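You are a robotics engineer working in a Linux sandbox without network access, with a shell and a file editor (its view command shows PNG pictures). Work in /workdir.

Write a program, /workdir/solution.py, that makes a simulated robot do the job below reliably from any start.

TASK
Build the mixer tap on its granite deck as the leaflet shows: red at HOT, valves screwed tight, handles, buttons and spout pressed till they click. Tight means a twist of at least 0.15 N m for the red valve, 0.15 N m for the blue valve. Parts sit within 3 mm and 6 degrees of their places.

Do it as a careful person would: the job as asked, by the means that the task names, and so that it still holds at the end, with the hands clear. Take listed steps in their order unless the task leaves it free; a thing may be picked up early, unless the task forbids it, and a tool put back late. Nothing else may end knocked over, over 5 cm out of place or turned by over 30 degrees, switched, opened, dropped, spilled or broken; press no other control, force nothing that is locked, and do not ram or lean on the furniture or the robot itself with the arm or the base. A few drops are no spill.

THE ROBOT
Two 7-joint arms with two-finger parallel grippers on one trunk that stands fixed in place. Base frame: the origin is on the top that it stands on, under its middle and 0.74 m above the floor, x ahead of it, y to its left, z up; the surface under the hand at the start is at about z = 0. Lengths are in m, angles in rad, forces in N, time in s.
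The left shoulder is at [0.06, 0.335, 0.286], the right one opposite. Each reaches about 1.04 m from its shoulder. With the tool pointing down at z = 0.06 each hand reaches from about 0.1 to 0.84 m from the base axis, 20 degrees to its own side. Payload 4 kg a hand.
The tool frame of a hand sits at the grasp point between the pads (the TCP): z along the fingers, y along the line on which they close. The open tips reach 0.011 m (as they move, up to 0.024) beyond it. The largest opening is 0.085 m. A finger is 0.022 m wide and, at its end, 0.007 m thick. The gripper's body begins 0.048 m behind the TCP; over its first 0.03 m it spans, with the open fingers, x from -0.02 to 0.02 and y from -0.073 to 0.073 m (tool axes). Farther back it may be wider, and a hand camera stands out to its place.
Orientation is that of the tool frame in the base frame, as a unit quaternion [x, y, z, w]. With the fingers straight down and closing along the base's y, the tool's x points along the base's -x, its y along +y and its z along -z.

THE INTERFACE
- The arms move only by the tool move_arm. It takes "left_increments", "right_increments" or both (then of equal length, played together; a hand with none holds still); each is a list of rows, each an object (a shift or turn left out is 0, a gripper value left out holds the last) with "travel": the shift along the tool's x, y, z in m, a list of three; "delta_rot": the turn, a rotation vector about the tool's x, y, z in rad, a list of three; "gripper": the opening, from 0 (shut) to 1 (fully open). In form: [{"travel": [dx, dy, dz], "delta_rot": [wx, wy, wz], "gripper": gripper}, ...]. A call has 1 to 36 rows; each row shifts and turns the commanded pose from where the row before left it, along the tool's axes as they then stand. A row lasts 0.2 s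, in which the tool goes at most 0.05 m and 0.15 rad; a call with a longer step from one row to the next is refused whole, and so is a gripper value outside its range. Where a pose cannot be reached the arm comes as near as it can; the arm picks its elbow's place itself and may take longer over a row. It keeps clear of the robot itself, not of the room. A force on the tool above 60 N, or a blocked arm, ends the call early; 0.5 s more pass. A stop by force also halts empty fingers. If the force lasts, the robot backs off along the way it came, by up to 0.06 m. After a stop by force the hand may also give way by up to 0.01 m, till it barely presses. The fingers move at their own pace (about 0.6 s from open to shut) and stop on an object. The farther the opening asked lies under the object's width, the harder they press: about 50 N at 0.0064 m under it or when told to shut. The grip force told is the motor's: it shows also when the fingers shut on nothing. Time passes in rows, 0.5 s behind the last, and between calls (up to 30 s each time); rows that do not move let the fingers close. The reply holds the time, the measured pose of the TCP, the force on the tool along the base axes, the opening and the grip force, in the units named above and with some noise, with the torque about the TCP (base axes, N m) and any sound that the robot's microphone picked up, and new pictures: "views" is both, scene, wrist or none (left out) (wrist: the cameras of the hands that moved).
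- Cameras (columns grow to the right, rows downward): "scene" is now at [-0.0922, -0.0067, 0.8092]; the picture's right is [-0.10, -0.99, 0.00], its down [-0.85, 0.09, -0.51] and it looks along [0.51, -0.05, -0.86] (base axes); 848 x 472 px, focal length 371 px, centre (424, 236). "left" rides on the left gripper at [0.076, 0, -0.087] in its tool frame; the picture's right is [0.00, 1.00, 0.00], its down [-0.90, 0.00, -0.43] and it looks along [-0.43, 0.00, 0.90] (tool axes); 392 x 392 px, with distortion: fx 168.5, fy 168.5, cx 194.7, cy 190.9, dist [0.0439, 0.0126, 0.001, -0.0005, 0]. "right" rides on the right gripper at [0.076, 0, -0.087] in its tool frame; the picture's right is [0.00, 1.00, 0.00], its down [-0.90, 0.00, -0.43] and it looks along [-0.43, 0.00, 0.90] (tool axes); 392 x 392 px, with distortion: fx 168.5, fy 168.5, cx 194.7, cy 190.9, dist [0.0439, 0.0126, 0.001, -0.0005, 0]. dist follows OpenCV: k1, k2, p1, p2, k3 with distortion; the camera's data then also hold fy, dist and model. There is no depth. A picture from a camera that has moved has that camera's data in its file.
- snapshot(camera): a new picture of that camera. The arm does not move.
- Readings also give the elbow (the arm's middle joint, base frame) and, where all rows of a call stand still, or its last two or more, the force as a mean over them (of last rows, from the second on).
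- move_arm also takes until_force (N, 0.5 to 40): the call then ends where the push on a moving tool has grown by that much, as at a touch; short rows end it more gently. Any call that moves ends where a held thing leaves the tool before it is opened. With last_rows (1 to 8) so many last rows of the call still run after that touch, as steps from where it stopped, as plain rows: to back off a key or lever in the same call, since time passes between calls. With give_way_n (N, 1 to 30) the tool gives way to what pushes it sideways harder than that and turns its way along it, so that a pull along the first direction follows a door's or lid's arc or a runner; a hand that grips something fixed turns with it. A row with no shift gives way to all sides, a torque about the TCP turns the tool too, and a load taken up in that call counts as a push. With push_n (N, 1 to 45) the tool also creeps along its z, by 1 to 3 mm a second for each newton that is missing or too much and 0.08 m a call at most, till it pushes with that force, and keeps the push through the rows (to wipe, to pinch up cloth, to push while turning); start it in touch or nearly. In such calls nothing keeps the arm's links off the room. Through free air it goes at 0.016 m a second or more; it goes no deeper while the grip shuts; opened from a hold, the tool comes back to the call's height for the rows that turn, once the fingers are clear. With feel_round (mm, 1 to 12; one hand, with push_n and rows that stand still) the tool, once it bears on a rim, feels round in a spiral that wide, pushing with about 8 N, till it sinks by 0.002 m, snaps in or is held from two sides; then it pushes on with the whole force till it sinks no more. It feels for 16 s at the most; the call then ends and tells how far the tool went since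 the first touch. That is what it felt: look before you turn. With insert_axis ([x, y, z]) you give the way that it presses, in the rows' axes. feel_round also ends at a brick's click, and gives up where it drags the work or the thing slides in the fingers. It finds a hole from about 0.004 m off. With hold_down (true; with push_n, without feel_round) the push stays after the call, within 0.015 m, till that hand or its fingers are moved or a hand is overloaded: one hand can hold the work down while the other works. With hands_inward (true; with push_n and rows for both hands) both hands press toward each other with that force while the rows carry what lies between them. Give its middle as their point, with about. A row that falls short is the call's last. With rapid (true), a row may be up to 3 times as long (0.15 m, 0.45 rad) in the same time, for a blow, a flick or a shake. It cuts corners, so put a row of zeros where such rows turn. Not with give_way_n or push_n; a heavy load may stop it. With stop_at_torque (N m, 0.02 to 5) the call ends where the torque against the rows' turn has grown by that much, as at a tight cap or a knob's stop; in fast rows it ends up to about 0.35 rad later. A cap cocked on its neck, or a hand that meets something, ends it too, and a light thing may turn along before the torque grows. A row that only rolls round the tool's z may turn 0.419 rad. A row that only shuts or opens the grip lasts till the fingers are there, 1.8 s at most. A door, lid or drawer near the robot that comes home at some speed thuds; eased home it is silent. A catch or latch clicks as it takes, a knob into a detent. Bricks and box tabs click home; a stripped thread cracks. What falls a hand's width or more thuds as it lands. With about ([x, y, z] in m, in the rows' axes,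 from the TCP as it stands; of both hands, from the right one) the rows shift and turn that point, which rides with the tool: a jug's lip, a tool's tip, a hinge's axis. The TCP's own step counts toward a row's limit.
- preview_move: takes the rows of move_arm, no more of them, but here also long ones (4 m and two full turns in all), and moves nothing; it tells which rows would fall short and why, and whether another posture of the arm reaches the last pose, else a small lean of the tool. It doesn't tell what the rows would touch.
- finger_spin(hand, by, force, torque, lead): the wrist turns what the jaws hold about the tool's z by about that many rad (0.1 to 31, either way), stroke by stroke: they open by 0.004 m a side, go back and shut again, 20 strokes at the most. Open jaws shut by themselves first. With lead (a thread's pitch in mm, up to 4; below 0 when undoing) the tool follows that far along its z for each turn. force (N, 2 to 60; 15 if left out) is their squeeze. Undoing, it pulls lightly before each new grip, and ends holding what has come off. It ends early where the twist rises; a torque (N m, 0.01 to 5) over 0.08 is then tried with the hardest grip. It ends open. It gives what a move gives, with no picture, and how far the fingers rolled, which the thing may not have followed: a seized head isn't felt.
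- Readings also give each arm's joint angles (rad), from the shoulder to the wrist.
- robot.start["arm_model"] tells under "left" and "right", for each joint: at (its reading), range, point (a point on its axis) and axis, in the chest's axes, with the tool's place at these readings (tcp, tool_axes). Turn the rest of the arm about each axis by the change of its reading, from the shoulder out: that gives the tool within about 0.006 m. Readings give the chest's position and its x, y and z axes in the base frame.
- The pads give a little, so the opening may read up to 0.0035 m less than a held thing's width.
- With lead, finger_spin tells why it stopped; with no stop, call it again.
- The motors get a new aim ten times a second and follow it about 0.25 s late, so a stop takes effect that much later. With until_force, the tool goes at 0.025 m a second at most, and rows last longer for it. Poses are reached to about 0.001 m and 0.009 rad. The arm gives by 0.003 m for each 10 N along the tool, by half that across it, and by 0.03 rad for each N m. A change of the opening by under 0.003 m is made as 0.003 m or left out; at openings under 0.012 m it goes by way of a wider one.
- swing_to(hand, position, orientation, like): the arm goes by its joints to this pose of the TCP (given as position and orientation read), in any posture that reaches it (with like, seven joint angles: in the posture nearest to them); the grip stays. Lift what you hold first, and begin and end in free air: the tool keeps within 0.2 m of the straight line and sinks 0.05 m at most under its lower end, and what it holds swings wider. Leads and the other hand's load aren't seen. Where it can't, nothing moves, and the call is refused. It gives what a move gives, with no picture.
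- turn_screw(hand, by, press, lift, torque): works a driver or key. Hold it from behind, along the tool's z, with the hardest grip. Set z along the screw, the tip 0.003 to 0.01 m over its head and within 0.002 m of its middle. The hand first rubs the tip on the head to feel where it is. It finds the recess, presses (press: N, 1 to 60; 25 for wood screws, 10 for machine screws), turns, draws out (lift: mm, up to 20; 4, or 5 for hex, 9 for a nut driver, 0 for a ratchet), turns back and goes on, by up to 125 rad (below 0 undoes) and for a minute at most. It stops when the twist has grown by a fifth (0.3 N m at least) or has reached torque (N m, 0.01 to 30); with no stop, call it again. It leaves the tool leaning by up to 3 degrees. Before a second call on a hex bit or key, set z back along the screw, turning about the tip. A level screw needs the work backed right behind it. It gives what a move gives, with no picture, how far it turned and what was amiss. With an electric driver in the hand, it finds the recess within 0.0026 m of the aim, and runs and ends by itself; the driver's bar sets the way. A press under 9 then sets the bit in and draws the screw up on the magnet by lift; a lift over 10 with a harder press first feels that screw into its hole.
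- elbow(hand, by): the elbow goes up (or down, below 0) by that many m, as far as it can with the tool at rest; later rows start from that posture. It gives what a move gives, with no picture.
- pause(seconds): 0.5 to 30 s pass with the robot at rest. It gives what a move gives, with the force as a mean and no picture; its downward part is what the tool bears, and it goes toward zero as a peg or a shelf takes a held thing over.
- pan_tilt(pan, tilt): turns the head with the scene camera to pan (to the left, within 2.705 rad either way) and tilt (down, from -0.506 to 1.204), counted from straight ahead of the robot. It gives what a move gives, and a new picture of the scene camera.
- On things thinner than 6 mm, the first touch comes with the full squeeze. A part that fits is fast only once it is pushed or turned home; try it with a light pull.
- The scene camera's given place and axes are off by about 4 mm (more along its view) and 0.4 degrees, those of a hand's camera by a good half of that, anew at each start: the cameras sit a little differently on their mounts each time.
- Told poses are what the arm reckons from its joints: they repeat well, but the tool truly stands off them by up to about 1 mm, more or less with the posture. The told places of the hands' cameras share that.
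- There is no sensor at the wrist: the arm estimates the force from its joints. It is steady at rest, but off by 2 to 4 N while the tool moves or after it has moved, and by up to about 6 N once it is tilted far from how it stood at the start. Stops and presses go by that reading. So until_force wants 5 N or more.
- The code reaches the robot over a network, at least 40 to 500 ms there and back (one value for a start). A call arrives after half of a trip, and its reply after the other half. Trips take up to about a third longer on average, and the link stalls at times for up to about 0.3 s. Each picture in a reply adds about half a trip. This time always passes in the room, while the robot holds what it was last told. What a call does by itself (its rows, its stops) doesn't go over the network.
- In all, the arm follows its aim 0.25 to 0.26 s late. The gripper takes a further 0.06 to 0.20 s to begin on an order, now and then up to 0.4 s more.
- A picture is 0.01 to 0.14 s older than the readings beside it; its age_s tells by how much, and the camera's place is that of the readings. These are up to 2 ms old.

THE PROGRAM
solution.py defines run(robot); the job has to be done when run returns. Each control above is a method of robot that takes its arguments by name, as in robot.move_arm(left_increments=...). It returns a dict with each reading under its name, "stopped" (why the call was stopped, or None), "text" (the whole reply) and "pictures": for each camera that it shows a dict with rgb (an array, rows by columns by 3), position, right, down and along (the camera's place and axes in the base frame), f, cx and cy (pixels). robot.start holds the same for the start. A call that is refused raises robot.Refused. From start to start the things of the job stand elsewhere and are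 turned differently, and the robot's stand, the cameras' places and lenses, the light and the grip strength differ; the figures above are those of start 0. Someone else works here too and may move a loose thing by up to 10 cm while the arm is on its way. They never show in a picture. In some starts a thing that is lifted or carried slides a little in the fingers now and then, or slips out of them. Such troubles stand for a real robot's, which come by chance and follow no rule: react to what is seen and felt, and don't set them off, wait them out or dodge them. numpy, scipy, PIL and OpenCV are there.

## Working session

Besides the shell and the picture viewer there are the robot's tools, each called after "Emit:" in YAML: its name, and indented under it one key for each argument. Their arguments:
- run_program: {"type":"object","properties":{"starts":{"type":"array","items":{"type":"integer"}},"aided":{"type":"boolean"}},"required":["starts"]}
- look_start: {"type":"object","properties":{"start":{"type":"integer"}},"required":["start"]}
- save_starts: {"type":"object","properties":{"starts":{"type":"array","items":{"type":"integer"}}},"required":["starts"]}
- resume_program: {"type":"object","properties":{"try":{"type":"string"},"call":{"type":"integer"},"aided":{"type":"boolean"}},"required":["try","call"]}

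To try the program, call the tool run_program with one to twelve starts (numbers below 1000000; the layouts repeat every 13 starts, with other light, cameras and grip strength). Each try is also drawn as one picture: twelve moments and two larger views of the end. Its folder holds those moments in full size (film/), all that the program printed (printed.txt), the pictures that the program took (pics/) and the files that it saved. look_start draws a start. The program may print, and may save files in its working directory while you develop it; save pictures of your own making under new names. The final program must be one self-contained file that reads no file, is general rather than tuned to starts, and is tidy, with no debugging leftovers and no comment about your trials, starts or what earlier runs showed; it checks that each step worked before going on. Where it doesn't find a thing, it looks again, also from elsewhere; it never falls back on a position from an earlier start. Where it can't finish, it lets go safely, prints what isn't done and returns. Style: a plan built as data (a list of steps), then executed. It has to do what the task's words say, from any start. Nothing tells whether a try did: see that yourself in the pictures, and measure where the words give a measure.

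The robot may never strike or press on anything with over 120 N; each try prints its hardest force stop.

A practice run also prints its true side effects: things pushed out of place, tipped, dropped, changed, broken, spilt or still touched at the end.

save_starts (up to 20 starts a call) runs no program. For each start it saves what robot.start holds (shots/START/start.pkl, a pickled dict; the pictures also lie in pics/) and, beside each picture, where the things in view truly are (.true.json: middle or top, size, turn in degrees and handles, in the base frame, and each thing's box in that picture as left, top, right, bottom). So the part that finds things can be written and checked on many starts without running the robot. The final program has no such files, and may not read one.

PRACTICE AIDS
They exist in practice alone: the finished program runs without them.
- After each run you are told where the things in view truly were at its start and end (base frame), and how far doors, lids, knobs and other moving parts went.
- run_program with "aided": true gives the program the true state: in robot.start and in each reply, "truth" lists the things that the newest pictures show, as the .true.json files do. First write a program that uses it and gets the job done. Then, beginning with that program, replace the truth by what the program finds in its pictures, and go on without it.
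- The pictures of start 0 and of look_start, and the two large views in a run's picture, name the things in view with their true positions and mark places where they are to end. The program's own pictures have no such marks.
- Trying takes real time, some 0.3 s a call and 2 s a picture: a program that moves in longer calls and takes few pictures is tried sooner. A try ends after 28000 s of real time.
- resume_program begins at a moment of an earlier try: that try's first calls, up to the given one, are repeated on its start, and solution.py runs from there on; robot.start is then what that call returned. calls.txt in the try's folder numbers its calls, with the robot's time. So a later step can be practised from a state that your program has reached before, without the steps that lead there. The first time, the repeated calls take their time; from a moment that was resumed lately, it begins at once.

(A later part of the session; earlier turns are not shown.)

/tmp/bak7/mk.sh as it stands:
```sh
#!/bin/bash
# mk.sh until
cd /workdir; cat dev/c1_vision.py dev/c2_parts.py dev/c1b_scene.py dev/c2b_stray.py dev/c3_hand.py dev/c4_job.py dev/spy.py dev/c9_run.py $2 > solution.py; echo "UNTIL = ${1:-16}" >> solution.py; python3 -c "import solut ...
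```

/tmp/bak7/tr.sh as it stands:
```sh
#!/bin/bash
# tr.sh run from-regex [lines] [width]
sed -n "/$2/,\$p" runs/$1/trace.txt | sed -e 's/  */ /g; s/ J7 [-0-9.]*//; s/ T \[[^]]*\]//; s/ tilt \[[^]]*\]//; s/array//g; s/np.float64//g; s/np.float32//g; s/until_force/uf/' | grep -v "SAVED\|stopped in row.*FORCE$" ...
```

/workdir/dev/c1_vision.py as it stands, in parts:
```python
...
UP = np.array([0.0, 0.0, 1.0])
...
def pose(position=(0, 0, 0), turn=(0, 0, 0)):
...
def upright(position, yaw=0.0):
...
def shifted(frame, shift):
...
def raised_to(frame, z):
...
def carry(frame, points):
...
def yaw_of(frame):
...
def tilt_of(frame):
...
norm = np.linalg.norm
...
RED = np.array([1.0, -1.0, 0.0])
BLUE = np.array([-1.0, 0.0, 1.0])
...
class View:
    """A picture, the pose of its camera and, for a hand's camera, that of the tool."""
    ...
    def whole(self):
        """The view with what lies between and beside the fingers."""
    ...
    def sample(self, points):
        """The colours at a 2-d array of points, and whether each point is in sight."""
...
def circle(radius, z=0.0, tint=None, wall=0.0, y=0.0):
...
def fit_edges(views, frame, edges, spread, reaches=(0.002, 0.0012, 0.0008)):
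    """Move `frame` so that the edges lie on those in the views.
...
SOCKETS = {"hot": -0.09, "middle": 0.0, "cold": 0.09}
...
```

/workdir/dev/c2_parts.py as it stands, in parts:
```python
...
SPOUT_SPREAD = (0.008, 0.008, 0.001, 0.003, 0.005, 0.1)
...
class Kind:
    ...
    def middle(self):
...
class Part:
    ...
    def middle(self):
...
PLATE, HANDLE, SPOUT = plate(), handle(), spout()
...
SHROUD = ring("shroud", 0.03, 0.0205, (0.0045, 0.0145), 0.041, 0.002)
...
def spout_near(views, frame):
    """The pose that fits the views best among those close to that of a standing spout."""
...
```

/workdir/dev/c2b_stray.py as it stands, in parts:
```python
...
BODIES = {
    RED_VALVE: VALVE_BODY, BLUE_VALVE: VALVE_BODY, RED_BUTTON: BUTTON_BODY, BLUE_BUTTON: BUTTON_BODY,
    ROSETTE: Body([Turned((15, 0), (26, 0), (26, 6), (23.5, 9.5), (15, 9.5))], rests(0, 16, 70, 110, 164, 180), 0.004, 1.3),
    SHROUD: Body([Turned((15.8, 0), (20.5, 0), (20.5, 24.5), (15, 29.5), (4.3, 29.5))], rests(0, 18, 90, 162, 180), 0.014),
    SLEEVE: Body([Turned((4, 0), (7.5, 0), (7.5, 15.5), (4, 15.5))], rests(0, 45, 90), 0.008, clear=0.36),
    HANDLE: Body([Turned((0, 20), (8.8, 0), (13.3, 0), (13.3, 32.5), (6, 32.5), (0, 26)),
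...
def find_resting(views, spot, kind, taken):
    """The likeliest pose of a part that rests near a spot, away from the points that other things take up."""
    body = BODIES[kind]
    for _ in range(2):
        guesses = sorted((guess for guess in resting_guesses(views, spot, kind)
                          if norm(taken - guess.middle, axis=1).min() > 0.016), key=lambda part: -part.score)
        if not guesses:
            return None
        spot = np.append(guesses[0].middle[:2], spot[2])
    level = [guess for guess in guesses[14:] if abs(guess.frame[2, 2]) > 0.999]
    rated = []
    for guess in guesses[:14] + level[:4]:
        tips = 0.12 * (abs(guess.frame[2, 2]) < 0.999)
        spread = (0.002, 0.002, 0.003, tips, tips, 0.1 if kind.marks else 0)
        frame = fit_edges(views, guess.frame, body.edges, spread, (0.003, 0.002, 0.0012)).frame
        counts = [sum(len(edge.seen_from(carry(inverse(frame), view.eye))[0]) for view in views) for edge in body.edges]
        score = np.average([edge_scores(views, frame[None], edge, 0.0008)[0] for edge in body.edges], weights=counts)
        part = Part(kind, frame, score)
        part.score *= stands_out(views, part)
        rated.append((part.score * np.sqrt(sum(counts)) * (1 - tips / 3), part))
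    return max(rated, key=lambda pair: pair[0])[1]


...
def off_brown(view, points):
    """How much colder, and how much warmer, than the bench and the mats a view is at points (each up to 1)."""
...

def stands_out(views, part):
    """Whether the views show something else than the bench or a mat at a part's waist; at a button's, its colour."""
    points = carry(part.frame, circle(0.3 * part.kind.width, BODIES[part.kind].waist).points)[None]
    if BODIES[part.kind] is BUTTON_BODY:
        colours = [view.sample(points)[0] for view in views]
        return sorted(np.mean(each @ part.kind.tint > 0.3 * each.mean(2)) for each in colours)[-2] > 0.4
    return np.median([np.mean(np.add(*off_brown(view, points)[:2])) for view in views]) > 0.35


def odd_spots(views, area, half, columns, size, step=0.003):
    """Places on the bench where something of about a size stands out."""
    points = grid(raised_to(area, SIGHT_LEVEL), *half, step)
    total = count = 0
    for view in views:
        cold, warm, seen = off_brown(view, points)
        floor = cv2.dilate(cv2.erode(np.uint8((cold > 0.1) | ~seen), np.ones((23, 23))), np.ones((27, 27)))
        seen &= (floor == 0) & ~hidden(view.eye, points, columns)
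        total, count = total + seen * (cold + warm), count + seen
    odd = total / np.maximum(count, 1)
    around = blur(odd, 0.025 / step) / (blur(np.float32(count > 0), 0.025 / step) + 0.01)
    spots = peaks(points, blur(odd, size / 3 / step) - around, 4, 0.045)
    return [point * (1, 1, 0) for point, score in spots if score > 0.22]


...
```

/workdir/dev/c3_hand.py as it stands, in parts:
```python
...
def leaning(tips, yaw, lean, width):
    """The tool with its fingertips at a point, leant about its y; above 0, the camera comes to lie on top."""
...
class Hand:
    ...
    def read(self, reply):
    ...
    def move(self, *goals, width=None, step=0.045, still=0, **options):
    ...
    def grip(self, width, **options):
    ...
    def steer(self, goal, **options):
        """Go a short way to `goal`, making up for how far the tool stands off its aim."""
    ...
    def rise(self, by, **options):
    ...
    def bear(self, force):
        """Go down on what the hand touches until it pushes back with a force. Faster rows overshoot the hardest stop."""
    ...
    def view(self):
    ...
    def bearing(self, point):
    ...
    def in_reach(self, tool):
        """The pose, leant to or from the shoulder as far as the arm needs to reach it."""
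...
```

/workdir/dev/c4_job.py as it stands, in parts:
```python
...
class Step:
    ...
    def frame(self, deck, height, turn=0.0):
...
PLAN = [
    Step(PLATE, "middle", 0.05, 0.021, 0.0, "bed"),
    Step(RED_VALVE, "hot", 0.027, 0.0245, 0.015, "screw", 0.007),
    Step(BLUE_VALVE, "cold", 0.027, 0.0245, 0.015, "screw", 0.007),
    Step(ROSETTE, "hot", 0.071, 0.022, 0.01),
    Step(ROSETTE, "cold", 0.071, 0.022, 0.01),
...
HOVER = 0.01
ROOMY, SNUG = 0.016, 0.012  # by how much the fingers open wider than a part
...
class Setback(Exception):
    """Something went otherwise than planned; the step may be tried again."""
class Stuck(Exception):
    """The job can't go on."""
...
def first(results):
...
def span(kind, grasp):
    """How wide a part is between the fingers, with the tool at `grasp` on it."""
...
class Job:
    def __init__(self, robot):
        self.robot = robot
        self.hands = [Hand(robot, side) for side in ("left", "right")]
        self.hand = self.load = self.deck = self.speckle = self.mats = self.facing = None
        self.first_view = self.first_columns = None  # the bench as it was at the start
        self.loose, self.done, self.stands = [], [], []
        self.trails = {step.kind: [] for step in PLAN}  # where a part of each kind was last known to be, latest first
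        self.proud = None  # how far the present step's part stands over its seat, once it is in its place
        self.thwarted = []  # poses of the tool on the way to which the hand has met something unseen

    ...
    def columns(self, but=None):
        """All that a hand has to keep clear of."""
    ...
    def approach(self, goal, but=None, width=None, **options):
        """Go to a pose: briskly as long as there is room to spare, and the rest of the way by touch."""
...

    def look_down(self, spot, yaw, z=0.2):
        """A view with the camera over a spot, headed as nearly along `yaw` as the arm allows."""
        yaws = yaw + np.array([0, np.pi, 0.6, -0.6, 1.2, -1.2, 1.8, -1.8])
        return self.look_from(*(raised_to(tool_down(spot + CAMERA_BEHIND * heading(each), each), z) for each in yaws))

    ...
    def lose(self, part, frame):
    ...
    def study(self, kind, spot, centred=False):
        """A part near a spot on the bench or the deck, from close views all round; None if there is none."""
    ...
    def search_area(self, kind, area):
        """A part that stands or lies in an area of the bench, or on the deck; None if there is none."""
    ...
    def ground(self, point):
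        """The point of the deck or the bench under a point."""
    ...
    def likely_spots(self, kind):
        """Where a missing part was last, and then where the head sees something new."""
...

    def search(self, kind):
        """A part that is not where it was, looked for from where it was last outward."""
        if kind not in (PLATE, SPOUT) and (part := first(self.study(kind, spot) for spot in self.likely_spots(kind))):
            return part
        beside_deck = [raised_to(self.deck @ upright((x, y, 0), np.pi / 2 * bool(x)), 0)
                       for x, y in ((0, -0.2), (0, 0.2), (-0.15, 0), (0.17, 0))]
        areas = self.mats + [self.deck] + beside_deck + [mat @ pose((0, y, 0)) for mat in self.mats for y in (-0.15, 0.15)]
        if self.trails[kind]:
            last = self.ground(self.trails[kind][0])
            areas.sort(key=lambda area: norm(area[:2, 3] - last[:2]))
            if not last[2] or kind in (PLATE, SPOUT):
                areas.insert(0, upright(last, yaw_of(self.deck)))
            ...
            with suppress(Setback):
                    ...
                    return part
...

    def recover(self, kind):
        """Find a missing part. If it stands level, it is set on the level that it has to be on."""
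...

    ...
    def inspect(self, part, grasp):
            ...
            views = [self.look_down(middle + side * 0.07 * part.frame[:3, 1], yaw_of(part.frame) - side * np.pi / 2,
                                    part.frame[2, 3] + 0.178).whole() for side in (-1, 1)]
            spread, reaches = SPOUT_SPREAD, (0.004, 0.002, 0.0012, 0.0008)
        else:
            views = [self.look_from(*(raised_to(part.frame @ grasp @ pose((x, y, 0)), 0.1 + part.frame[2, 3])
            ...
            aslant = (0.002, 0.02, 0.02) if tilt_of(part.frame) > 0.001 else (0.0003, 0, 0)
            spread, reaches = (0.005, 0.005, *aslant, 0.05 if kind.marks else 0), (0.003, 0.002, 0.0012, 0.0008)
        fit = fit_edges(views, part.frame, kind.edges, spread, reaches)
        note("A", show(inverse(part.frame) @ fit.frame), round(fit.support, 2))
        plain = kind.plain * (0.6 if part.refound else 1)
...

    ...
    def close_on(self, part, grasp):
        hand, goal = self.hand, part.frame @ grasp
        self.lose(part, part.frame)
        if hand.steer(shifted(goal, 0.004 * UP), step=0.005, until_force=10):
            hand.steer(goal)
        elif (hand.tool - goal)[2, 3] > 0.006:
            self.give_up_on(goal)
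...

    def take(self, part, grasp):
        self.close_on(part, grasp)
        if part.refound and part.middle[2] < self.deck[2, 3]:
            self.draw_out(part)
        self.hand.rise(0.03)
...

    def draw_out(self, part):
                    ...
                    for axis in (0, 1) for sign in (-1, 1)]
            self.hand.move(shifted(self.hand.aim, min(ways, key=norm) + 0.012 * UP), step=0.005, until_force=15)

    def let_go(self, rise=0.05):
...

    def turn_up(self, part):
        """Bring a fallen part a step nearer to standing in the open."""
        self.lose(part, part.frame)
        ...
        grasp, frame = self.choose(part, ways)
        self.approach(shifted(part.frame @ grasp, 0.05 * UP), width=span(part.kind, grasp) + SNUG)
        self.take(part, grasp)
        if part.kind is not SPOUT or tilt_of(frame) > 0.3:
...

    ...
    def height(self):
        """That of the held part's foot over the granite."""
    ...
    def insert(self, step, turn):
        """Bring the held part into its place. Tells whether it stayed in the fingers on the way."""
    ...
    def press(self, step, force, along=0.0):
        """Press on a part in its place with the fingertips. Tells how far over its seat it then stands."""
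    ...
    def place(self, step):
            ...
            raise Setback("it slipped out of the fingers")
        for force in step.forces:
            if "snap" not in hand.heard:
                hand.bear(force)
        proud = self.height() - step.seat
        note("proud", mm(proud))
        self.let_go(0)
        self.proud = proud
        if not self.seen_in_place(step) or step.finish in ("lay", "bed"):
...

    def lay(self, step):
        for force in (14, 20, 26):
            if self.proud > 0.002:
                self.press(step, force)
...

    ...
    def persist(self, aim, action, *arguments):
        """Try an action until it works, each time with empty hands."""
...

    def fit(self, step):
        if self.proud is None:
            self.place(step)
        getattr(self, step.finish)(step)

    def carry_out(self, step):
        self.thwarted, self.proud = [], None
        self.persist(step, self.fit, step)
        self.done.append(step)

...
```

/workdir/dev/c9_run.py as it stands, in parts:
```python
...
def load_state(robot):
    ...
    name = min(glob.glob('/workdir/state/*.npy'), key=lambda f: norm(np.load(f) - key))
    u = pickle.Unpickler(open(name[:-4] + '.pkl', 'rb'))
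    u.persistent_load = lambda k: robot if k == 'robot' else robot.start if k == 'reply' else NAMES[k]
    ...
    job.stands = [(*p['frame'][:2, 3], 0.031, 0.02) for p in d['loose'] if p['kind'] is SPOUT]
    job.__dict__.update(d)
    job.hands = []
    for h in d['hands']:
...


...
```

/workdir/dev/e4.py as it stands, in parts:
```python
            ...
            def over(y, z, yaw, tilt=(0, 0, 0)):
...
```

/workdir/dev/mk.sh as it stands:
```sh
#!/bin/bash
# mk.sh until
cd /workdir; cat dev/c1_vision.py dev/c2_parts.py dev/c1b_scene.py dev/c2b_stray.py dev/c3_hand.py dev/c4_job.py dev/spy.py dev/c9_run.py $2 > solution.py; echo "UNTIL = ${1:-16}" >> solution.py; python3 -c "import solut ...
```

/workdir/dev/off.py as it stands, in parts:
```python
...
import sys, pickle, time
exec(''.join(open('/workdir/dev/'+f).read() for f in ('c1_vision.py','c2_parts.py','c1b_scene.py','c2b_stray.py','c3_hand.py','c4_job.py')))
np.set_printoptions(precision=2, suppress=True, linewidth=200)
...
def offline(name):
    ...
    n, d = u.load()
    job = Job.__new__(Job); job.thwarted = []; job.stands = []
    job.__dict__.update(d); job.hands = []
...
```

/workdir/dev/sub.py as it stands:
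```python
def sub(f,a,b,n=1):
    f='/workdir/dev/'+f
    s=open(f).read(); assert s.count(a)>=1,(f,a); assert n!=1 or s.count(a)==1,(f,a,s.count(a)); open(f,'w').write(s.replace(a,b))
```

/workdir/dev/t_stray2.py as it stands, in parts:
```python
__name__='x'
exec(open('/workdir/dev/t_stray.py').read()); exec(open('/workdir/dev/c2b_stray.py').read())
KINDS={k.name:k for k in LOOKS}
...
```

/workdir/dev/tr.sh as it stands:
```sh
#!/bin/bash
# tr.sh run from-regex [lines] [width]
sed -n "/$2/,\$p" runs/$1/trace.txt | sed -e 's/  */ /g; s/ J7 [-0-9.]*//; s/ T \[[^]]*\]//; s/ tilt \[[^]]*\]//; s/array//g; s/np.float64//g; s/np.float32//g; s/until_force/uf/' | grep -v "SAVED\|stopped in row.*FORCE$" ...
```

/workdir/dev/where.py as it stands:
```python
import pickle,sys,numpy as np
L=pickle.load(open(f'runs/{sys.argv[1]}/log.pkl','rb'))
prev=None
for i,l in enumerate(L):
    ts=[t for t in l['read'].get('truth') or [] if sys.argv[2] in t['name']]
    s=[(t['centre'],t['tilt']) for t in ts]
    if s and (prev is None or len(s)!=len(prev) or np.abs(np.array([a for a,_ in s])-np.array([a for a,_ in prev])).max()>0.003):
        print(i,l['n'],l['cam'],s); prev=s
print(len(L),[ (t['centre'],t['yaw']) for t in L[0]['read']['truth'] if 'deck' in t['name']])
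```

```bash
cd /workdir/dev; python3 mkstud.py stud2.pkl 039_start88 039_start89 039_start90 039_start91 039_start92 039_start93 039_start94 039_start95 034_start79 034_start80 034_start81 034_start82 034_start83 034_start85 034_start86; cat > t_vh.py <<'E'
from off import *
KINDS={k.name:k for k in list(BODIES)+[PLATE]}
S=pickle.load(open('stud.pkl','rb'))+pickle.load(open('stud2.pkl','rb'))
seen=set()
for c in S:
    if 'valve' not in c['kind']: continue
    key=(c['run'],tuple(np.round(c['spot'],2)))
    if key in seen: continue
    seen.add(key)
    kind=KINDS[c['kind']]; views=[View(*v).whole() for v in c['views']]
    stubs = carry(c['deck'], [(0, y, z) for y in SOCKETS.values() for z in (0.012, 0.024, 0.036)])
    taken=np.vstack([stubs]+[Part(KINDS[n],f).middle for n,f in c['known']])
    p=find_resting(views,c['spot'],kind,taken)
    if p is None or p.score<0.16: continue
    d=min([norm(p.middle-t['centre']) for t in c['truth']]+[1])
    pts=carry(p.frame,np.vstack([circle(0.009,z).points for z in (0.024,0.027)]))[None]
    cols=[v.sample(pts)[0] for v in views]
    print(c['run'][4:],kind.name[:3],f"{p.score:.2f} t{np.degrees(tilt_of(p.frame)):.0f} d{d*1000:.0f}",*[np.sort([np.mean(e@t>th*e.mean(2)) for e in cols])[-3:] for t,th in ((RED,0.3),(RED,0.6),(BLUE,0.3))])
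E
python3 t_vh.py
```

```text
207
start1 red 0.55 t0 d0 [1. 1. 1.] [0.99 1.   1.  ] [0. 0. 0.]
start2 red 0.37 t92 d1 [0.86 0.99 0.99] [0.53 0.71 0.94] [0. 0. 0.]
start2 red 0.34 t92 d0 [0.95 1.   1.  ] [0.47 0.89 0.96] [0. 0. 0.]
start2 red 0.27 t98 d2 [0.98 1.   1.  ] [0.53 1.   1.  ] [0. 0. 0.]
start2 red 0.36 t93 d1 [0.97 0.99 1.  ] [0.41 0.97 1.  ] [0. 0. 0.]
start2 red 0.37 t93 d1 [0.97 1.   1.  ] [0.49 0.88 0.97] [0. 0. 0.]
start2 red 0.37 t92 d1 [0.97 1.   1.  ] [0.48 0.89 0.97] [0. 0. 0.]
start5 red 0.58 t0 d1 [1. 1. 1.] [0.99 1.   1.  ] [0. 0. 0.]
start5 blu 0.59 t0 d1 [0.01 0.02 0.03] [0. 0. 0.] [0.85 0.85 0.85]
start9 red 0.29 t94 d2 [0.53 0.95 0.98] [0.33 0.91 0.96] [0. 0. 0.]
start9 red 0.27 t93 d1 [0.58 0.95 1.  ] [0.22 0.91 1.  ] [0. 0. 0.]
start9 red 0.25 t23 d126 [0.04 0.09 0.14] [0.02 0.03 0.1 ] [0.   0.04 0.07]
start9 red 0.58 t0 d1 [1. 1. 1.] [0.99 1.   1.  ] [0. 0. 0.]
start9 blu 0.57 t0 d1 [0.05 0.05 0.05] [0. 0. 0.] [0.84 0.85 0.86]
start88 blu 0.32 t104 d1 [0.06 0.57 0.66] [0. 0. 0.] [0.09 0.83 0.96]
start88 blu 0.39 t92 d1 [0.02 0.35 0.54] [0.   0.   0.01] [0.19 0.81 0.85]
start88 blu 0.55 t0 d1 [0.11 0.11 0.12] [0. 0. 0.] [0.66 0.7  0.74]
start89 red 0.58 t0 d1 [1. 1. 1.] [1. 1. 1.] [0. 0. 0.]
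start90 red 0.52 t0 d1 [1. 1. 1.] [1. 1. 1.] [0. 0. 0.]
start90 red 0.55 t0 d0 [1. 1. 1.] [1. 1. 1.] [0. 0. 0.]
start91 red 0.18 t104 d225 [0.   0.   0.03] [0. 0. 0.] [0. 0. 0.]
start91 red 0.34 t93 d1 [0.48 0.97 1.  ] [0.2  0.95 1.  ] [0. 0. 0.]
start91 red 0.35 t89 d1 [0.52 0.91 1.  ] [0.29 0.88 0.98] [0. 0. 0.]
start91 red 0.32 t93 d0 [0.94 0.97 0.98] [0.47 0.91 0.93] [0. 0. 0.]
start91 red 0.55 t0 d1 [1. 1. 1.] [0.83 0.94 0.99] [0. 0. 0.]
start91 red 0.31 t90 d2 [1. 1. 1.] [0.9  0.96 0.97] [0. 0. 0.]
start91 red 0.55 t0 d2 [1. 1. 1.] [0.85 0.93 1.  ] [0. 0. 0.]
start92 red 0.50 t0 d1 [1. 1. 1.] [0.82 0.99 1.  ] [0. 0. 0.]
start92 red 0.55 t0 d1 [1. 1. 1.] [1. 1. 1.] [0. 0. 0.]
start92 red 0.58 t0 d46 [0.08 0.08 0.09] [0. 0. 0.] [0.84 0.85 0.85]
start92 red 0.57 t0 d46 [0.07 0.08 0.1 ] [0. 0. 0.] [0.84 0.84 0.85]
start92 red 0.58 t0 d45 [0.07 0.08 0.09] [0. 0. 0.] [0.84 0.85 0.85]
start94 blu 0.37 t87 d3 [0. 0. 0.] [0. 0. 0.] [0.83 0.96 1.  ]
start94 blu 0.43 t91 d1 [0.   0.   0.08] [0. 0. 0.] [0.22 0.85 0.95]
start94 blu 0.59 t0 d2 [0.06 0.07 0.08] [0. 0. 0.] [0.82 0.83 0.84]
start82 blu 0.25 t93 d2 [0.  0.  0.2] [0. 0. 0.] [0.2  0.95 0.95]
start82 blu 0.36 t80 d2 [0.03 0.04 0.06] [0. 0. 0.] [0.57 0.76 0.81]
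start82 blu 0.39 t83 d1 [0.02 0.02 0.08] [0. 0. 0.] [0.24 0.83 0.88]
start82 blu 0.60 t0 d1 [0.08 0.09 0.09] [0. 0. 0.] [0.82 0.82 0.82]
start85 red 0.56 t0 d0 [1. 1. 1.] [0.95 1.   1.  ] [0. 0. 0.]
start85 red 0.56 t0 d1 [1. 1. 1.] [0.88 1.   1.  ] [0. 0. 0.]
start86 blu 0.60 t0 d1 [0.1 0.1 0.1] [0. 0. 0.] [0.83 0.84 0.84]
```

```bash
cd /workdir/dev; cat > ed3.py <<'E'
from sub import sub
sub('c2b_stray.py','''                          if norm(taken - guess.middle, axis=1).min() > 0.016), key=lambda part: -part.score)
''','''                          if norm(taken - guess.middle, axis=1).min() > 0.016 and rightly_coloured(views, guess)),
                         key=lambda part: -part.score)
''')
sub('c2b_stray.py','''        part.score *= stands_out(views, part)
''','''        part.score *= stands_out(views, part) if kind.tint is None else rightly_coloured(views, part)
''')
s=open('/workdir/dev/c2b_stray.py').read()
a=s.index('def stands_out'); b=s.index('def odd_spots')
s=s[:a]+'''def stands_out(views, part):
    """Whether the views show something else than the bench or a mat at a part's waist."""
    points = carry(part.frame, circle(0.3 * part.kind.width, BODIES[part.kind].waist).points)[None]
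    return np.median([np.mean(np.add(*off_brown(view, points)[:2])) for view in views]) > 0.35


def rightly_coloured(views, part):
    """Whether two of the views show a red or blue part's own colour, rather than the other, where it should be."""
    kind = part.kind
    if kind.tint is None:
        return True
    points = carry(part.frame, circle(0.3 * kind.width, kind.rings[0].points[0, 2] - 0.0035).points)[None]
    colours = [view.sample(points)[0] for view in views]
    own, other = (sorted(np.mean(each @ tint > 0.3 * each.mean(2)) for each in colours)[-2]
                  for tint in (kind.tint, RED + BLUE - kind.tint))
    return own > max(other, 0.4)


'''+s[b:]
open('/workdir/dev/c2b_stray.py','w').write(s)
E
python3 ed3.py; cat > t_vh2.py <<'E'
from off import *
KINDS={k.name:k for k in list(BODIES)+[PLATE]}
S=pickle.load(open('stud.pkl','rb'))+pickle.load(open('stud2.pkl','rb'))
seen=set()
for c in S:
    if sys.argv[1] not in c['kind']: continue
    key=(c['run'],tuple(np.round(c['spot'],2)))
    if key in seen: continue
    seen.add(key)
    kind=KINDS[c['kind']]; views=[View(*v).whole() for v in c['views']]
    stubs = carry(c['deck'], [(0, y, z) for y in SOCKETS.values() for z in (0.012, 0.024, 0.036)])
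    taken=np.vstack([stubs]+[Part(KINDS[n],f).middle for n,f in c['known']])
    p=find_resting(views,c['spot'],kind,taken)
    near=min([norm((c['spot']-t['centre'])[:2]) for t in c['truth']]+[1])
    if (p is None or p.score<0.16):
        if near<0.06: print(c['run'][9:],'MISS',round(near,3),end=' | ')
        continue
    d=min([norm(p.middle-t['centre']) for t in c['truth']]+[1])
    print(c['run'][9:],kind.name[0],f"{p.score:.2f} t{np.degrees(tilt_of(p.frame)):.0f} d{d*1000:.0f}",end=' | ')
print()
E
python3 t_vh2.py valve > /tmp/a & python3 t_vh2.py button > /tmp/b; wait; cat /tmp/a /tmp/b
```

```text
1 r 0.55 t0 d0 | 2 r 0.18 t105 d136 | 2 r 0.37 t92 d1 | 2 r 0.34 t92 d0 | 2 r 0.27 t98 d2 | 2 r 0.36 t93 d1 | 2 r 0.37 t93 d1 | 2 r 0.37 t92 d1 | 5 r 0.58 t0 d1 | 5 b 0.59 t0 d1 | 9 r 0.29 t94 d2 | 9 r 0.27 t93 d1 | 9 r 0.58 t0 d1 | 9 b 0.57 t0 d1 | 88 b 0.32 t104 d1 | 88 b 0.39 t92 d1 | 88 b 0.55 t0 d1 | 89 r 0.58 t0 d1 | 90 r 0.52 t0 d1 | 90 r 0.55 t0 d0 | 91 r 0.34 t93 d1 | 91 r 0.35 t89 d1 | 91 r 0.32 t93 d0 | 91 r 0.55 t0 d1 | 91 r 0.31 t90 d2 | 91 r 0.55 t0 d2 | 92 r 0.50 t0 d1 | 92 r 0.55 t0 d1 | 92 r 0.37 t84 d1 | 92 r 0.38 t80 d1 | 92 r 0.37 t79 d1 | 94 b 0.37 t87 d3 | 94 b 0.43 t91 d1 | 94 b 0.59 t0 d2 | 82 b 0.40 t80 d2 | 82 b 0.36 t80 d2 | 82 b 0.39 t83 d1 | 82 b 0.60 t0 d1 | 85 r 0.56 t0 d0 | 85 r 0.56 t0 d1 | 86 b 0.60 t0 d1 | 
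2 b 0.53 t95 d1 | 2 b 0.52 t90 d2 | 2 b 0.67 t0 d2 | 5 r 0.70 t180 d1000 | 5 r 0.43 t91 d1000 | 5 r 0.54 t94 d1000 | 5 r 0.63 t0 d1000 | 91 r 0.72 t180 d1 | 91 r 0.52 t94 d2 | 91 r 0.59 t0 d1 | 93 MISS 0.057 | 93 r 0.46 t20 d2 | 93 r 0.55 t0 d1 | 94 r 0.74 t0 d1 | 94 r 0.70 t0 d1 | 95 b 0.74 t0 d0 | 95 b 0.70 t0 d1 | 82 b 0.23 t84 d95 | 82 b 0.48 t29 d1 | 85 b 0.38 t91 d1 | 85 b 0.59 t0 d2 | 86 r 0.76 t180 d2 | 86 r 0.51 t91 d1 | 86 r 0.69 t0 d1 | 
```

```bash
cd /workdir/dev; cat > ed3.py <<'E'
from sub import sub
f='c4_job.py'
sub(f,'''    def look_down(self, spot, yaw, z=0.2):
        """A view with the camera over a spot, headed as nearly along `yaw` as the arm allows."""
        yaws = yaw + np.array([0, np.pi, 0.6, -0.6, 1.2, -1.2, 1.8, -1.8])
''','''    def look_down(self, spot, yaw, z=0.2, or_back=True):
        """A view with the camera over a spot, headed along `yaw`, the opposite way or as nearly so as the arm allows."""
        yaws = yaw + np.array([0] + [np.pi] * or_back + [0.6, -0.6, 1.2, -1.2, 1.8, -1.8])
''')
sub(f,'''                                    part.frame[2, 3] + 0.178).whole() for side in (-1, 1)]
            spread, reaches = SPOUT_SPREAD, (0.004, 0.002, 0.0012, 0.0008)
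''','''                                    part.frame[2, 3] + 0.178, or_back=False).whole() for side in (-1, 1)]
            part.frame, spread = spout_near(views, part.frame), SPOUT_SPREAD
''')
sub(f,'''            spread, reaches = (0.005, 0.005, *aslant, 0.05 if kind.marks else 0), (0.003, 0.002, 0.0012, 0.0008)
        fit = fit_edges(views, part.frame, kind.edges, spread, reaches)
''','''            spread = (0.005, 0.005, *aslant, 0.05 if kind.marks else 0)
        fit = fit_edges(views, part.frame, kind.edges, spread, (0.003, 0.002, 0.0012, 0.0008))
''')
# nothing met at the seat
sub(f,'''        for force in step.forces:
            if "snap" not in hand.heard:
                hand.bear(force)
        proud = self.height() - step.seat
''','''        for force in step.forces:
            if self.height() < step.seat - 0.008:
                raise Setback("it meets nothing where its seat should be")
            if "snap" not in hand.heard:
                hand.bear(force)
        proud = self.height() - step.seat
''')
sub(f,'''    def lay(self, step):
        for force in (14, 20, 26):
''','''    def centre(self, step):
        """Close the fingers, from two sides in turn, on a part that has lodged over its place, so that it drops."""
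        hand, kind = self.hand, step.kind
        tips = step.frame(self.deck, step.seat + self.proud + kind.tips)[:3, 3]
        for turn in (-np.pi / 4, np.pi / 4):
            tool = hand.in_reach(leaning(tips, hand.bearing(tips) + turn, 0, kind.width))
            self.approach(shifted(tool, (kind.height + HOVER) * UP), width=kind.width + 2 * ROOMY)
            hand.steer(tool, step=0.005, until_force=10)
            hand.grip(0)
            hand.grip(kind.width + 2 * ROOMY)
            hand.rise(kind.height + HOVER)
        self.press(step, 8)

    def lay(self, step):
        if self.proud > 0.004:
            self.centre(step)
        for force in (14, 20, 26):
''')
sub(f,'''        if part.refound and part.middle[2] < self.deck[2, 3]:
''','''        if part.refound and part.columns[:, 2].max() < self.deck[2, 3]:
''')
sub(f,'''            self.hand.move(shifted(self.hand.aim, min(ways, key=norm) + 0.012 * UP), step=0.005, until_force=15)
''','''            lifted = shifted(self.hand.aim, 0.008 * UP)
            self.hand.move(lifted, shifted(lifted, min(ways, key=norm) + 0.004 * UP), step=0.005, until_force=15)
''')
# mirages
s=open('/workdir/dev/'+f).read()
a=s.index('    def search(self, kind):'); b=s.index('    def recover(self, kind):')
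s=s[:a]+'''    def sightings(self, kind):
        """What is seen of a missing part at each place that is looked at, from where it was last outward."""
        if kind not in (PLATE, SPOUT):
            yield from (self.study(kind, spot) for spot in self.likely_spots(kind))
        beside_deck = [raised_to(self.deck @ upright((x, y, 0), np.pi / 2 * bool(x)), 0)
                       for x, y in ((0, -0.2), (0, 0.2), (-0.15, 0), (0.17, 0))]
        areas = self.mats + [self.deck] + beside_deck + [mat @ pose((0, y, 0)) for mat in self.mats for y in (-0.15, 0.15)]
        if self.trails[kind]:
            last = self.ground(self.trails[kind][0])
            areas.sort(key=lambda area: norm(area[:2, 3] - last[:2]))
            if not last[2] or kind in (PLATE, SPOUT):
                areas.insert(0, upright(last, yaw_of(self.deck)))
        for area in areas + [area @ upright((0, 0, 0), 0.6) for area in areas[:5]]:
            with suppress(Setback):
                yield self.search_area(kind, area)

    def search(self, kind):
        """A missing part. What has been taken for it, and then failed a close look three times, is passed over."""
        doubtful = None
        for part in filter(None, self.sightings(kind)):
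            if sum(norm(part.middle - point) < 0.015 for point in self.mistaken) < 3:
                return part
            doubtful = part
        if doubtful is None:
            raise Stuck(f"the {kind.name}: it is not found")
        self.mistaken = []
        return doubtful

'''+s[b:]
open('/workdir/dev/'+f,'w').write(s)
sub(f,'''            self.lose(part, part.frame)
            raise Setback("it is not where it was")
''','''            self.lose(part, part.frame)
            self.mistaken.append(part.middle)
            raise Setback("it is not where it was")
''')
sub(f,'''        self.thwarted = []  # poses''','''        self.mistaken = []  # where a close look did not show the present step's part
        self.thwarted = []  # poses''')
sub(f,'''        self.thwarted, self.proud = [], None
''','''        self.mistaken, self.thwarted, self.proud = [], [], None
''')
E
python3 ed3.py; sed -i 's/job.thwarted = \[\]; job.stands = \[\]/job.thwarted = []; job.mistaken = []; job.stands = []/' off.py; cd ..; dev/mk.sh 16 dev/x7.py; grep -n "SAVED\|=====" runs/039_start90/trace.txt | tail -4;  grep -n "SAVED\|=====" runs/039_start92/trace.txt | head -4; grep -n "SAVED\|=====" runs/034_start82/trace.txt | tail -4
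```

```text
311:SAVED at call 248
312:===== shroud (hot)
401:SAVED at call 328
402:===== shroud (cold)
25:SAVED at call 37
26:===== cover plate (middle)
118:SAVED at call 101
119:===== red valve (hot)
704:SAVED at call 584
705:===== red button (hot)
731:SAVED at call 599
732:===== blue button (cold)
```

Emit:
resume_program:
  try: "039_start90"
  call: 328
  aided: true

```text
start 90: the program ran to its end; ended at 1562 s after 554 calls; force stops 0; side effects: none; picture: runs/040_start90/film.png
truly, at the start (base frame, m): granite tap deck middle [0.427, -0.119, 0.062], turned 126.0 degrees; cover plate middle [0.721, -0.336, 0.022], turned -131.0 degrees; flat rosette middle [0.696, -0.165, 0.014], turned 139.0 degrees; bell shroud middle [0.373, 0.136, 0.024], turned 135.0 degrees; spline sleeve middle [0.325, 0.184, 0.017], turned 135.0 degrees; flat rosette middle [0.647, -0.221, 0.014], turned 139.0 degrees; bell shroud middle [0.323, 0.087, 0.024], turned 135.0 degrees; spline sleeve middle [0.282, 0.142, 0.017], turned 135.0 degrees; tall spout collar middle [0.601, -0.29, 0.024], turned 139.0 degrees; spout bush middle [0.581, -0.366, 0.014], turned 139.0 degrees; red valve middle [0.698, -0.263, 0.04], turned 139.0 degrees; cross handle middle [0.264, 0.04, 0.026], turned 135.0 degrees; red button middle [0.237, 0.189, 0.018], turned 135.0 degrees; blue valve middle [0.744, -0.21, 0.04], turned 139.0 degrees; cross handle middle [0.207, -0.016, 0.026], turned 135.0 degrees; blue button middle [0.277, 0.229, 0.018], turned 135.0 degrees
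truly, at the end (base frame, m): granite tap deck middle [0.427, -0.119, 0.062], turned 126.0 degrees; cover plate middle [0.428, -0.119, 0.078], turned 126.0 degrees; flat rosette middle [0.481, -0.191, 0.088], turned 97.0 degrees; bell shroud middle [0.481, -0.192, 0.108], turned -59.0 degrees; spline sleeve middle [0.325, 0.184, 0.017], turned 135.0 degrees; flat rosette middle [0.374, -0.046, 0.088], turned -125.0 degrees; bell shroud middle [0.367, -0.047, 0.129], turned -139.0 degrees; spline sleeve middle [0.282, 0.142, 0.017], turned 135.0 degrees; tall spout collar middle [0.601, -0.29, 0.024], turned 139.0 degrees; spout bush middle [0.581, -0.366, 0.014], turned 139.0 degrees; red valve middle [0.481, -0.191, 0.116], turned 9.0 degrees; cross handle middle [0.264, 0.04, 0.026], turned 135.0 degrees; red button middle [0.237, 0.189, 0.018], turned 135.0 degrees; cross handle middle [0.207, -0.016, 0.026], turned 135.0 degrees; blue button middle [0.277, 0.229, 0.018], turned 135.0 degrees; swan neck spout middle [0.145, 0.091, 0.091], turned 134.0 degrees
resumed /workdir/state/039_start90_328.npy 0.00033166247903552857
.carry_out(step)
    ~~~~~~~~~~~~~^^^^^^
  File "solution.py", line 2152, in carry_out
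    self.persist(step, self.fit, step)
    ~~~~~~~~~~~~^^^^^^^^^^^^^^^^^^^^^^
  File "solution.py", line 2143, in persist
    raise Stuck(f"{aim}: {trouble}")
<run_path>.Stuck: shroud (cold): it does not lie down
```

```bash
cd /workdir; dev/tr.sh 040_start90 "dropped" 48 170; ls runs/040_start90 runs/040_start90/film
```

```text
dropped 8
339 779.1 R 1 [373.7 -48.1 177.9] yaw -83.8 F [0.6, -1.0, -0.1] w 0.0 34.8 pic2 
340 780.6 R 1 [57.0] [373.7 -48.1 177.8] yaw -83.8 F [0.5, -0.9, -0.1] w 0.0575 0.1 
341 782.3 R 5 [374.3 -48.2 228.2] yaw -83.8 F [-0.5, -0.2, 0.2] w 0.0575 0.0 pic3 
deck [-0.3 0.7 -0.1] r[ 0. -0. -4.8]
seen 0.23
342 783.9 R 1 [12.0] [374.3 -45.9 183.8] yaw -83.8 F [-0.8, -1.1, 1.7] w 0.012 0.0 
343 785.3 R 4 {'uf': 12} [375.1 -46.4 171.3] yaw -83.8 F [-1.3, -3.3, 11.4] w 0.0125 0.2 
344 786.2 R 1 [12.0] [375.1 -46.4 171.3] yaw -83.8 F [-1.3, -3.3, 11.5] w 0.0125 0.5 
345 787.3 R 9 {'uf': 6} [375.2 -46.6 171.4] yaw -83.8 F [-0.2, -0.9, 2.3] w 0.012 0.1 
touched 42.9
346 788.7 R 5 {'uf': 8} [374.9 -46.2 171.4] yaw -83.8 F [-1.2, -1.2, 2.1] w 0.012 0.0 
pressed 22.9
347 789.6 R 1 [12.0] [374.9 -46.2 171.2] yaw -84.4 F [-2.1, -3.4, 10.4] w 0.012 0.4 
348 790.5 R 1 [372. -45.7 178.5] yaw -84.4 F [0.2, 0.9, 0.0] w 0.012 0.0 
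349 794.5 R 16 [73.0] [374.1 -46. 180.7] yaw 177.7 F [-0.2, 0.2, 1.8] w 0.0735 0.1 
350 796.7 R 8 {'uf': 10} [374.6 -46.2 141.7] yaw 177.7 F [0.0, -0.7, 1.1] w 0.0735 0.1 
351 798.5 R 1 [0.0] [374.6 -46.1 142.1] yaw 177.3 F [0.9, -0.9, 0.8] w 0.0408 42.5 
352 799.5 R 1 [73.0] [374.7 -46.1 142.1] yaw 177.3 F [0.9, -0.6, 0.6] w 0.0735 0.0 
353 800.8 R 3 [374.1 -46.1 182.5] yaw 177.3 F [-0.2, 1.7, 0.0] w 0.0735 0.0 
354 803.8 R 12 [73.0] [374.4 -46.3 181.5] yaw -92.3 F [-1.3, 0.1, -0.2] w 0.0735 0.1 
355 806.3 R 9 {'uf': 10} [374.2 -46.4 140. ] yaw -92.6 F [-0.3, -1.5, 1.4] w 0.0735 0.0 
356 808.1 R 1 [0.0] [368.5 -45.7 140.4] yaw -91.8 F [-8.6, 1.0, 4.9] w 0.048 42.7 
357 809.8 R 1 [73.0] [368.4 -45.6 140.4] yaw -91.8 F [1.6, 0.5, 2.1] w 0.0735 0.0 
358 811.2 R 3 [374. -46.1 180.5] yaw -92.3 F [-0.4, 0.6, -0.1] w 0.0735 0.1 
359 812.7 R 4 [12.0] [374.6 -45.7 183.4] yaw -84.2 F [0.3, -1.0, 0.5] w 0.012 0.1 
360 814.1 R 4 {'uf': 12} [374.4 -46. 170.3] yaw -84.2 F [-0.4, -0.1, 6.3] w 0.012 0.6 
361 815.0 R 1 [12.0] [374.4 -46. 170.2] yaw -84.2 F [-0.4, 0.0, 6.6] w 0.0125 1.4 
362 816.2 R 9 {'uf': 6} [374.4 -46. 170.4] yaw -84.2 F [-0.1, 0.6, 1.3] w 0.012 0.4 
touched 41.9
363 817.7 R 5 {'uf': 8} [374.5 -46.1 170.4] yaw -84.2 F [-1.3, 0.5, 0.4] w 0.012 0.1 
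pressed 21.9
364 818.6 R 1 [12.0] [374.2 -46. 170.2] yaw -84.3 F [-1.3, -0.9, 6.6] w 0.0125 0.8 
365 819.4 R 1 [373.4 -46.2 180.2] yaw -84.2 F [-0.1, 0.5, -1.1] w 0.012 0.1 
366 820.7 R 3 [12.0] [374.1 -46.1 183.2] yaw -84.2 F [0.3, 0.5, 1.0] w 0.012 0.0 
367 822.2 R 4 {'uf': 12} [374.1 -45.6 170.1] yaw -84.2 F [-1.7, -0.7, 11.0] w 0.0125 0.3 
368 823.0 R 1 [12.0] [374.1 -45.6 170.1] yaw -84.2 F [-1.7, -0.7, 11.1] w 0.0125 0.8 
369 824.2 R 9 {'uf': 6} [374.1 -45.5 170.3] yaw -84.2 F [-1.6, 1.1, 4.0] w 0.012 0.1 
touched 41.8
370 825.8 R 7 {'uf': 14} [374.3 -45.5 170.4] yaw -84.2 F [-1.5, 1.1, 3.2] w 0.012 0.1 
pressed 21.9
371 826.6 R 1 [12.0] [374. -45.8 170.1] yaw -84.2 F [-0.5, 0.3, 8.5] w 0.0125 0.8 
372 827.5 R 1 [373.7 -47. 179.7] yaw -84.3 F [1.5, -0.1, 0.4] w 0.012 0.0 
373 828.8 R 3 [12.0] [373.9 -45.3 183.8] yaw -84.2 F [0.7, 0.5, 0.4] w 0.012 0.0 
374 830.2 R 4 {'uf': 12} [374.2 -45.8 170.1] yaw -84.2 F [1.2, -1.4, 7.0] w 0.0125 1.0 
375 831.1 R 1 [12.0] [374.2 -45.8 170.1] yaw -84.2 F [1.2, -1.5, 7.1] w 0.0125 1.4 
376 832.2 R 9 {'uf': 6} [374.2 -45.9 170.3] yaw -84.2 F [2.1, -0.6, 0.5] w 0.012 0.1 
touched 41.8
runs/040_start90:
calls.txt
film
film.png
log.pkl
pics
printed.txt
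solution.py
trace.txt

runs/040_start90/film:
00_0s.png
01_37s.png
02_107s.png
03_151s.png
04_231s.png
05_349s.png
06_556s.png
07_762s.png
08_942s.png
09_1100s.png
10_1356s.png
11_1562s.png
```

```bash
cd /workdir; python3 dev/where.py 040_start90 "bell shroud" | tail -5; python3 dev/show.py runs/040_start90/log.pkl v/s90a.png 2,3 100,100,300,300 3 2; python3 - <<'E'
from PIL import Image
a=Image.open('/workdir/runs/040_start90/film/11_1562s.png'); print(a.size)
E
```

```text
0 331 right [([0.481, -0.192, 0.108], 0), ([0.323, 0.087, 0.024], 0)]
2 339 right [([0.481, -0.192, 0.108], 0), ([0.367, -0.044, 0.13], 28)]
4 [([0.427, -0.119, 0.062], 126.0)]
(640, 400)
```

View /workdir/v/s90a.png

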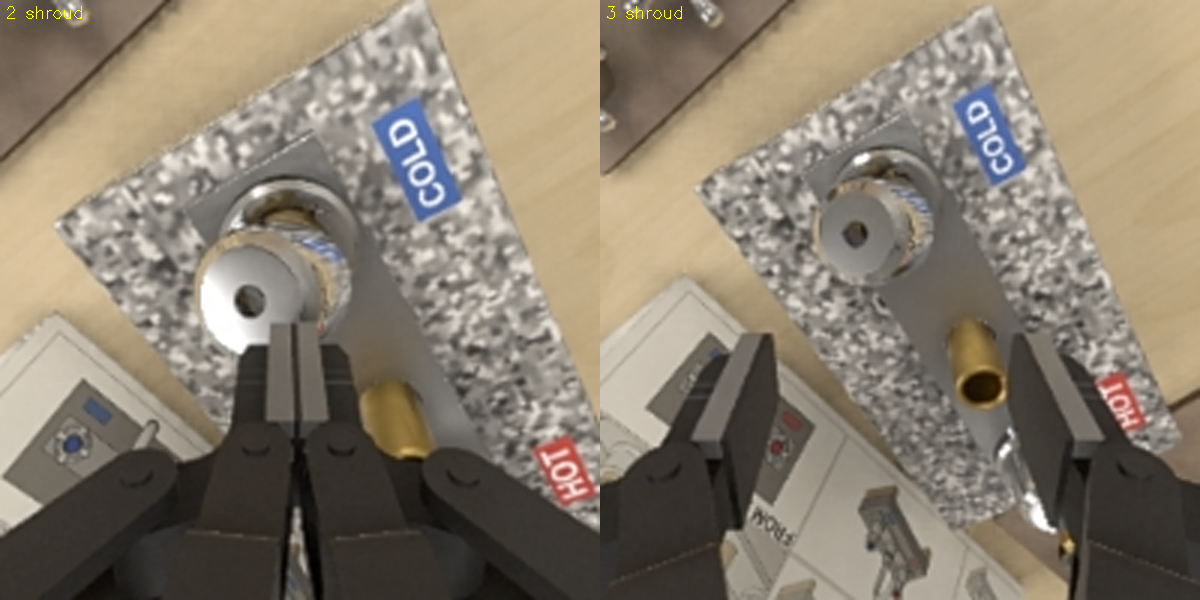

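```bash
cd /workdir/dev; cat > ed3.py <<'E'
from sub import sub
f='c4_job.py'
s=open('/workdir/dev/'+f).read()
a=s.index('    def centre(self, step):'); b=s.index('    def lay(self, step):')
open('/workdir/dev/'+f,'w').write(s[:a]+s[b:])
sub(f,'''        if self.proud > 0.004:
            self.centre(step)
''','')
sub(f,'''    def turn_up(self, part):
''','''    def turn_up(self, part, spare=SNUG):
''')
sub(f,'''width=span(part.kind, grasp) + SNUG)
        self.take''','''width=span(part.kind, grasp) + spare)
        self.take''')
sub(f,'''    def fit(self, step):
        if self.proud is None:
''','''    def fit(self, step):
        """Place a part and finish it. One that has lodged over its place in an earlier try is taken off again first."""
        if self.proud is not None and self.proud > step.proud + 0.0025 and step.kind not in (PLATE, SPOUT):
            self.turn_up(Part(step.kind, step.frame(self.deck, step.seat + self.proud)), 2 * ROOMY)
            self.proud = None
        if self.proud is None:
''')
E
python3 ed3.py; cd ..; dev/mk.sh 8 dev/x7.py
```

```text
(no output)
```

Emit:
resume_program:
  try: "039_start90"
  call: 328
  aided: true

```text
start 90: the program ran to its end; ended at 831 s after 43 calls; force stops 0; side effects: none; picture: runs/041_start90/film.png
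truly, at the start (base frame, m): granite tap deck middle [0.427, -0.119, 0.062], turned 126.0 degrees; cover plate middle [0.721, -0.336, 0.022], turned -131.0 degrees; flat rosette middle [0.696, -0.165, 0.014], turned 139.0 degrees; bell shroud middle [0.373, 0.136, 0.024], turned 135.0 degrees; spline sleeve middle [0.325, 0.184, 0.017], turned 135.0 degrees; flat rosette middle [0.647, -0.221, 0.014], turned 139.0 degrees; bell shroud middle [0.323, 0.087, 0.024], turned 135.0 degrees; spline sleeve middle [0.282, 0.142, 0.017], turned 135.0 degrees; tall spout collar middle [0.601, -0.29, 0.024], turned 139.0 degrees; spout bush middle [0.581, -0.366, 0.014], turned 139.0 degrees; red valve middle [0.698, -0.263, 0.04], turned 139.0 degrees; cross handle middle [0.264, 0.04, 0.026], turned 135.0 degrees; red button middle [0.237, 0.189, 0.018], turned 135.0 degrees; blue valve middle [0.744, -0.21, 0.04], turned 139.0 degrees; cross handle middle [0.207, -0.016, 0.026], turned 135.0 degrees; blue button middle [0.277, 0.229, 0.018], turned 135.0 degrees
truly, at the end (base frame, m): granite tap deck middle [0.427, -0.119, 0.062], turned 126.0 degrees; cover plate middle [0.428, -0.119, 0.078], turned 126.0 degrees; flat rosette middle [0.481, -0.191, 0.088], turned 97.0 degrees; bell shroud middle [0.481, -0.192, 0.108], turned -59.0 degrees; spline sleeve middle [0.481, -0.191, 0.131], turned 37.0 degrees; flat rosette middle [0.374, -0.046, 0.088], turned -125.0 degrees; bell shroud middle [0.374, -0.047, 0.108], turned -174.0 degrees; spline sleeve middle [0.282, 0.142, 0.017], turned 135.0 degrees; tall spout collar middle [0.601, -0.29, 0.024], turned 139.0 degrees; spout bush middle [0.581, -0.366, 0.014], turned 139.0 degrees; cross handle middle [0.264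, 0.04, 0.026], turned 135.0 degrees; red button middle [0.237, 0.188, 0.018], turned 135.0 degrees; cross handle middle [0.207, -0.016, 0.026], turned 135.0 degrees; blue button middle [0.277, 0.229, 0.018], turned 135.0 degrees; swan neck spout middle [0.145, 0.091, 0.091], turned 134.0 degrees; mixer tap leaflet middle [0.331, -0.351, 0.133], turned 135.0 degrees
resumed /workdir/state/040_start90_328.npy 0.0
```

```bash
cd /workdir; dev/tr.sh 041_start90 "=====" 24 150 | cut -c1-130
```

```text
===== shroud (cold)
plan right cost 0.19 lean 0.0 0.0 to tilt 0 [374.3 -46.7 93. ] room 15.6
331 766.2 R 14 [85.0] [301.3 23.1 109.1] yaw -135.0 F [1.3, 1.7, 0.1] w 0.0853 0.1 pic0 
A [ 0.3 -0.2 0. ] r[0. 0. 0.] 0.82
332 767.6 R 3 [57.0] [324. 86.1 71.6] yaw -135.0 F [0.6, -0.1, 1.3] w 0.0573 0.0 pic1 
B [0.2 0.4 0.1] r[-0. 0. -0.] 0.84 AB [ 0. 0.2 -0.1] r[ 0. 0. -0.] 0.82
truth TRUE [0. 0.7 0.1] yaw 0 tilt 0
333 769.7 R 7 {'uf': 10} [323.6 86.9 38.4] yaw -135.0 F [-0.2, 0.5, 1.1] w 0.0573 0.1 
334 770.6 R 1 [323.3 86. 34.1] yaw -135.0 F [-0.3, -1.4, 0.7] w 0.0573 0.0 
335 772.1 R 1 [0.0] [322.9 86.2 34.4] yaw -135.0 F [-0.5, -1.0, 0.1] w 0.0408 42.5 
336 773.2 R 2 [323.3 86.3 64.6] yaw -135.0 F [-0.9, -0.1, 1.0] w 0.0408 42.8 
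337 776.4 R 10 [47.0] [374.2 -47.3 178.9] yaw -83.8 F [0.8, 0.0, 1.4] w 0.0467 0.0 
338 777.6 R 1 [0.0] [373.8 -47.2 178.9] yaw -83.8 F [0.5, 0.3, 0.5] w 0.0 30.0 
dropped 8
339 778.5 R 1 [373.8 -47.2 178.9] yaw -83.8 F [0.5, 0.4, 0.5] w 0.0 29.8 pic2 
340 780.1 R 1 [57.0] [373.8 -47.2 178.8] yaw -83.8 F [0.5, 0.3, 0.5] w 0.0573 0.0 
341 781.7 R 5 [374.1 -47.4 228.8] yaw -83.8 F [-1.7, -0.7, 0.8] w 0.0573 0.1 pic3 
deck [-0.1 0.5 -0.3] r[ 0. 0. -2.4]
seen 0.71
342 783.5 R 2 [12.0] [373.7 -45.9 184.2] yaw -83.9 F [0.6, 0.0, 1.3] w 0.012 0.1 
343 784.9 R 4 {'uf': 12} [374.3 -46.2 166.7] yaw -83.9 F [-2.4, -1.9, 1.2] w 0.012 0.0 
344 785.8 R 1 [12.0] [374.3 -46.3 166.7] yaw -83.9 F [-2.4, -1.8, 1.2] w 0.012 0.1 
345 788.3 R 8 {'uf': 6} [374.3 -46.3 147.3] yaw -83.9 F [0.3, -1.1, 5.3] w 0.012 0.0 
touched 18.8
```

```bash
cd /workdir; python3 - <<'E'
s=open('dev/c9_run.py').read()
s=s.replace("    u = pickle.Unpickler(open(name[:-4]","    name = f'/workdir/state/{STATE}.npy' if 'STATE' in globals() else name\n    u = pickle.Unpickler(open(name[:-4]")
s=s.replace("    job.__dict__.update(d)\n","    job.mistaken = []\n    job.__dict__.update(d)\n")
open('dev/c9_run.py','w').write(s)
E
cat > dev/x8.py <<'E'


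STATE = '040_start90_328'


def experiment(job):
    step = PLAN[len(job.done)]
    job.lose(next(p for p in job.loose if p.kind is SHROUD), step.frame(job.deck, 0.04))
    job.hand = job.hands[1]
    job.hand.aim = job.hand.tool
    job.facing = yaw_of(job.hand.tool) - yaw_of(job.deck)
    job.proud, job.thwarted = 0.022, []
    job.persist(step, job.fit, step)
E
dev/mk.sh 8 dev/x8.py
```

```text
(no output)
```

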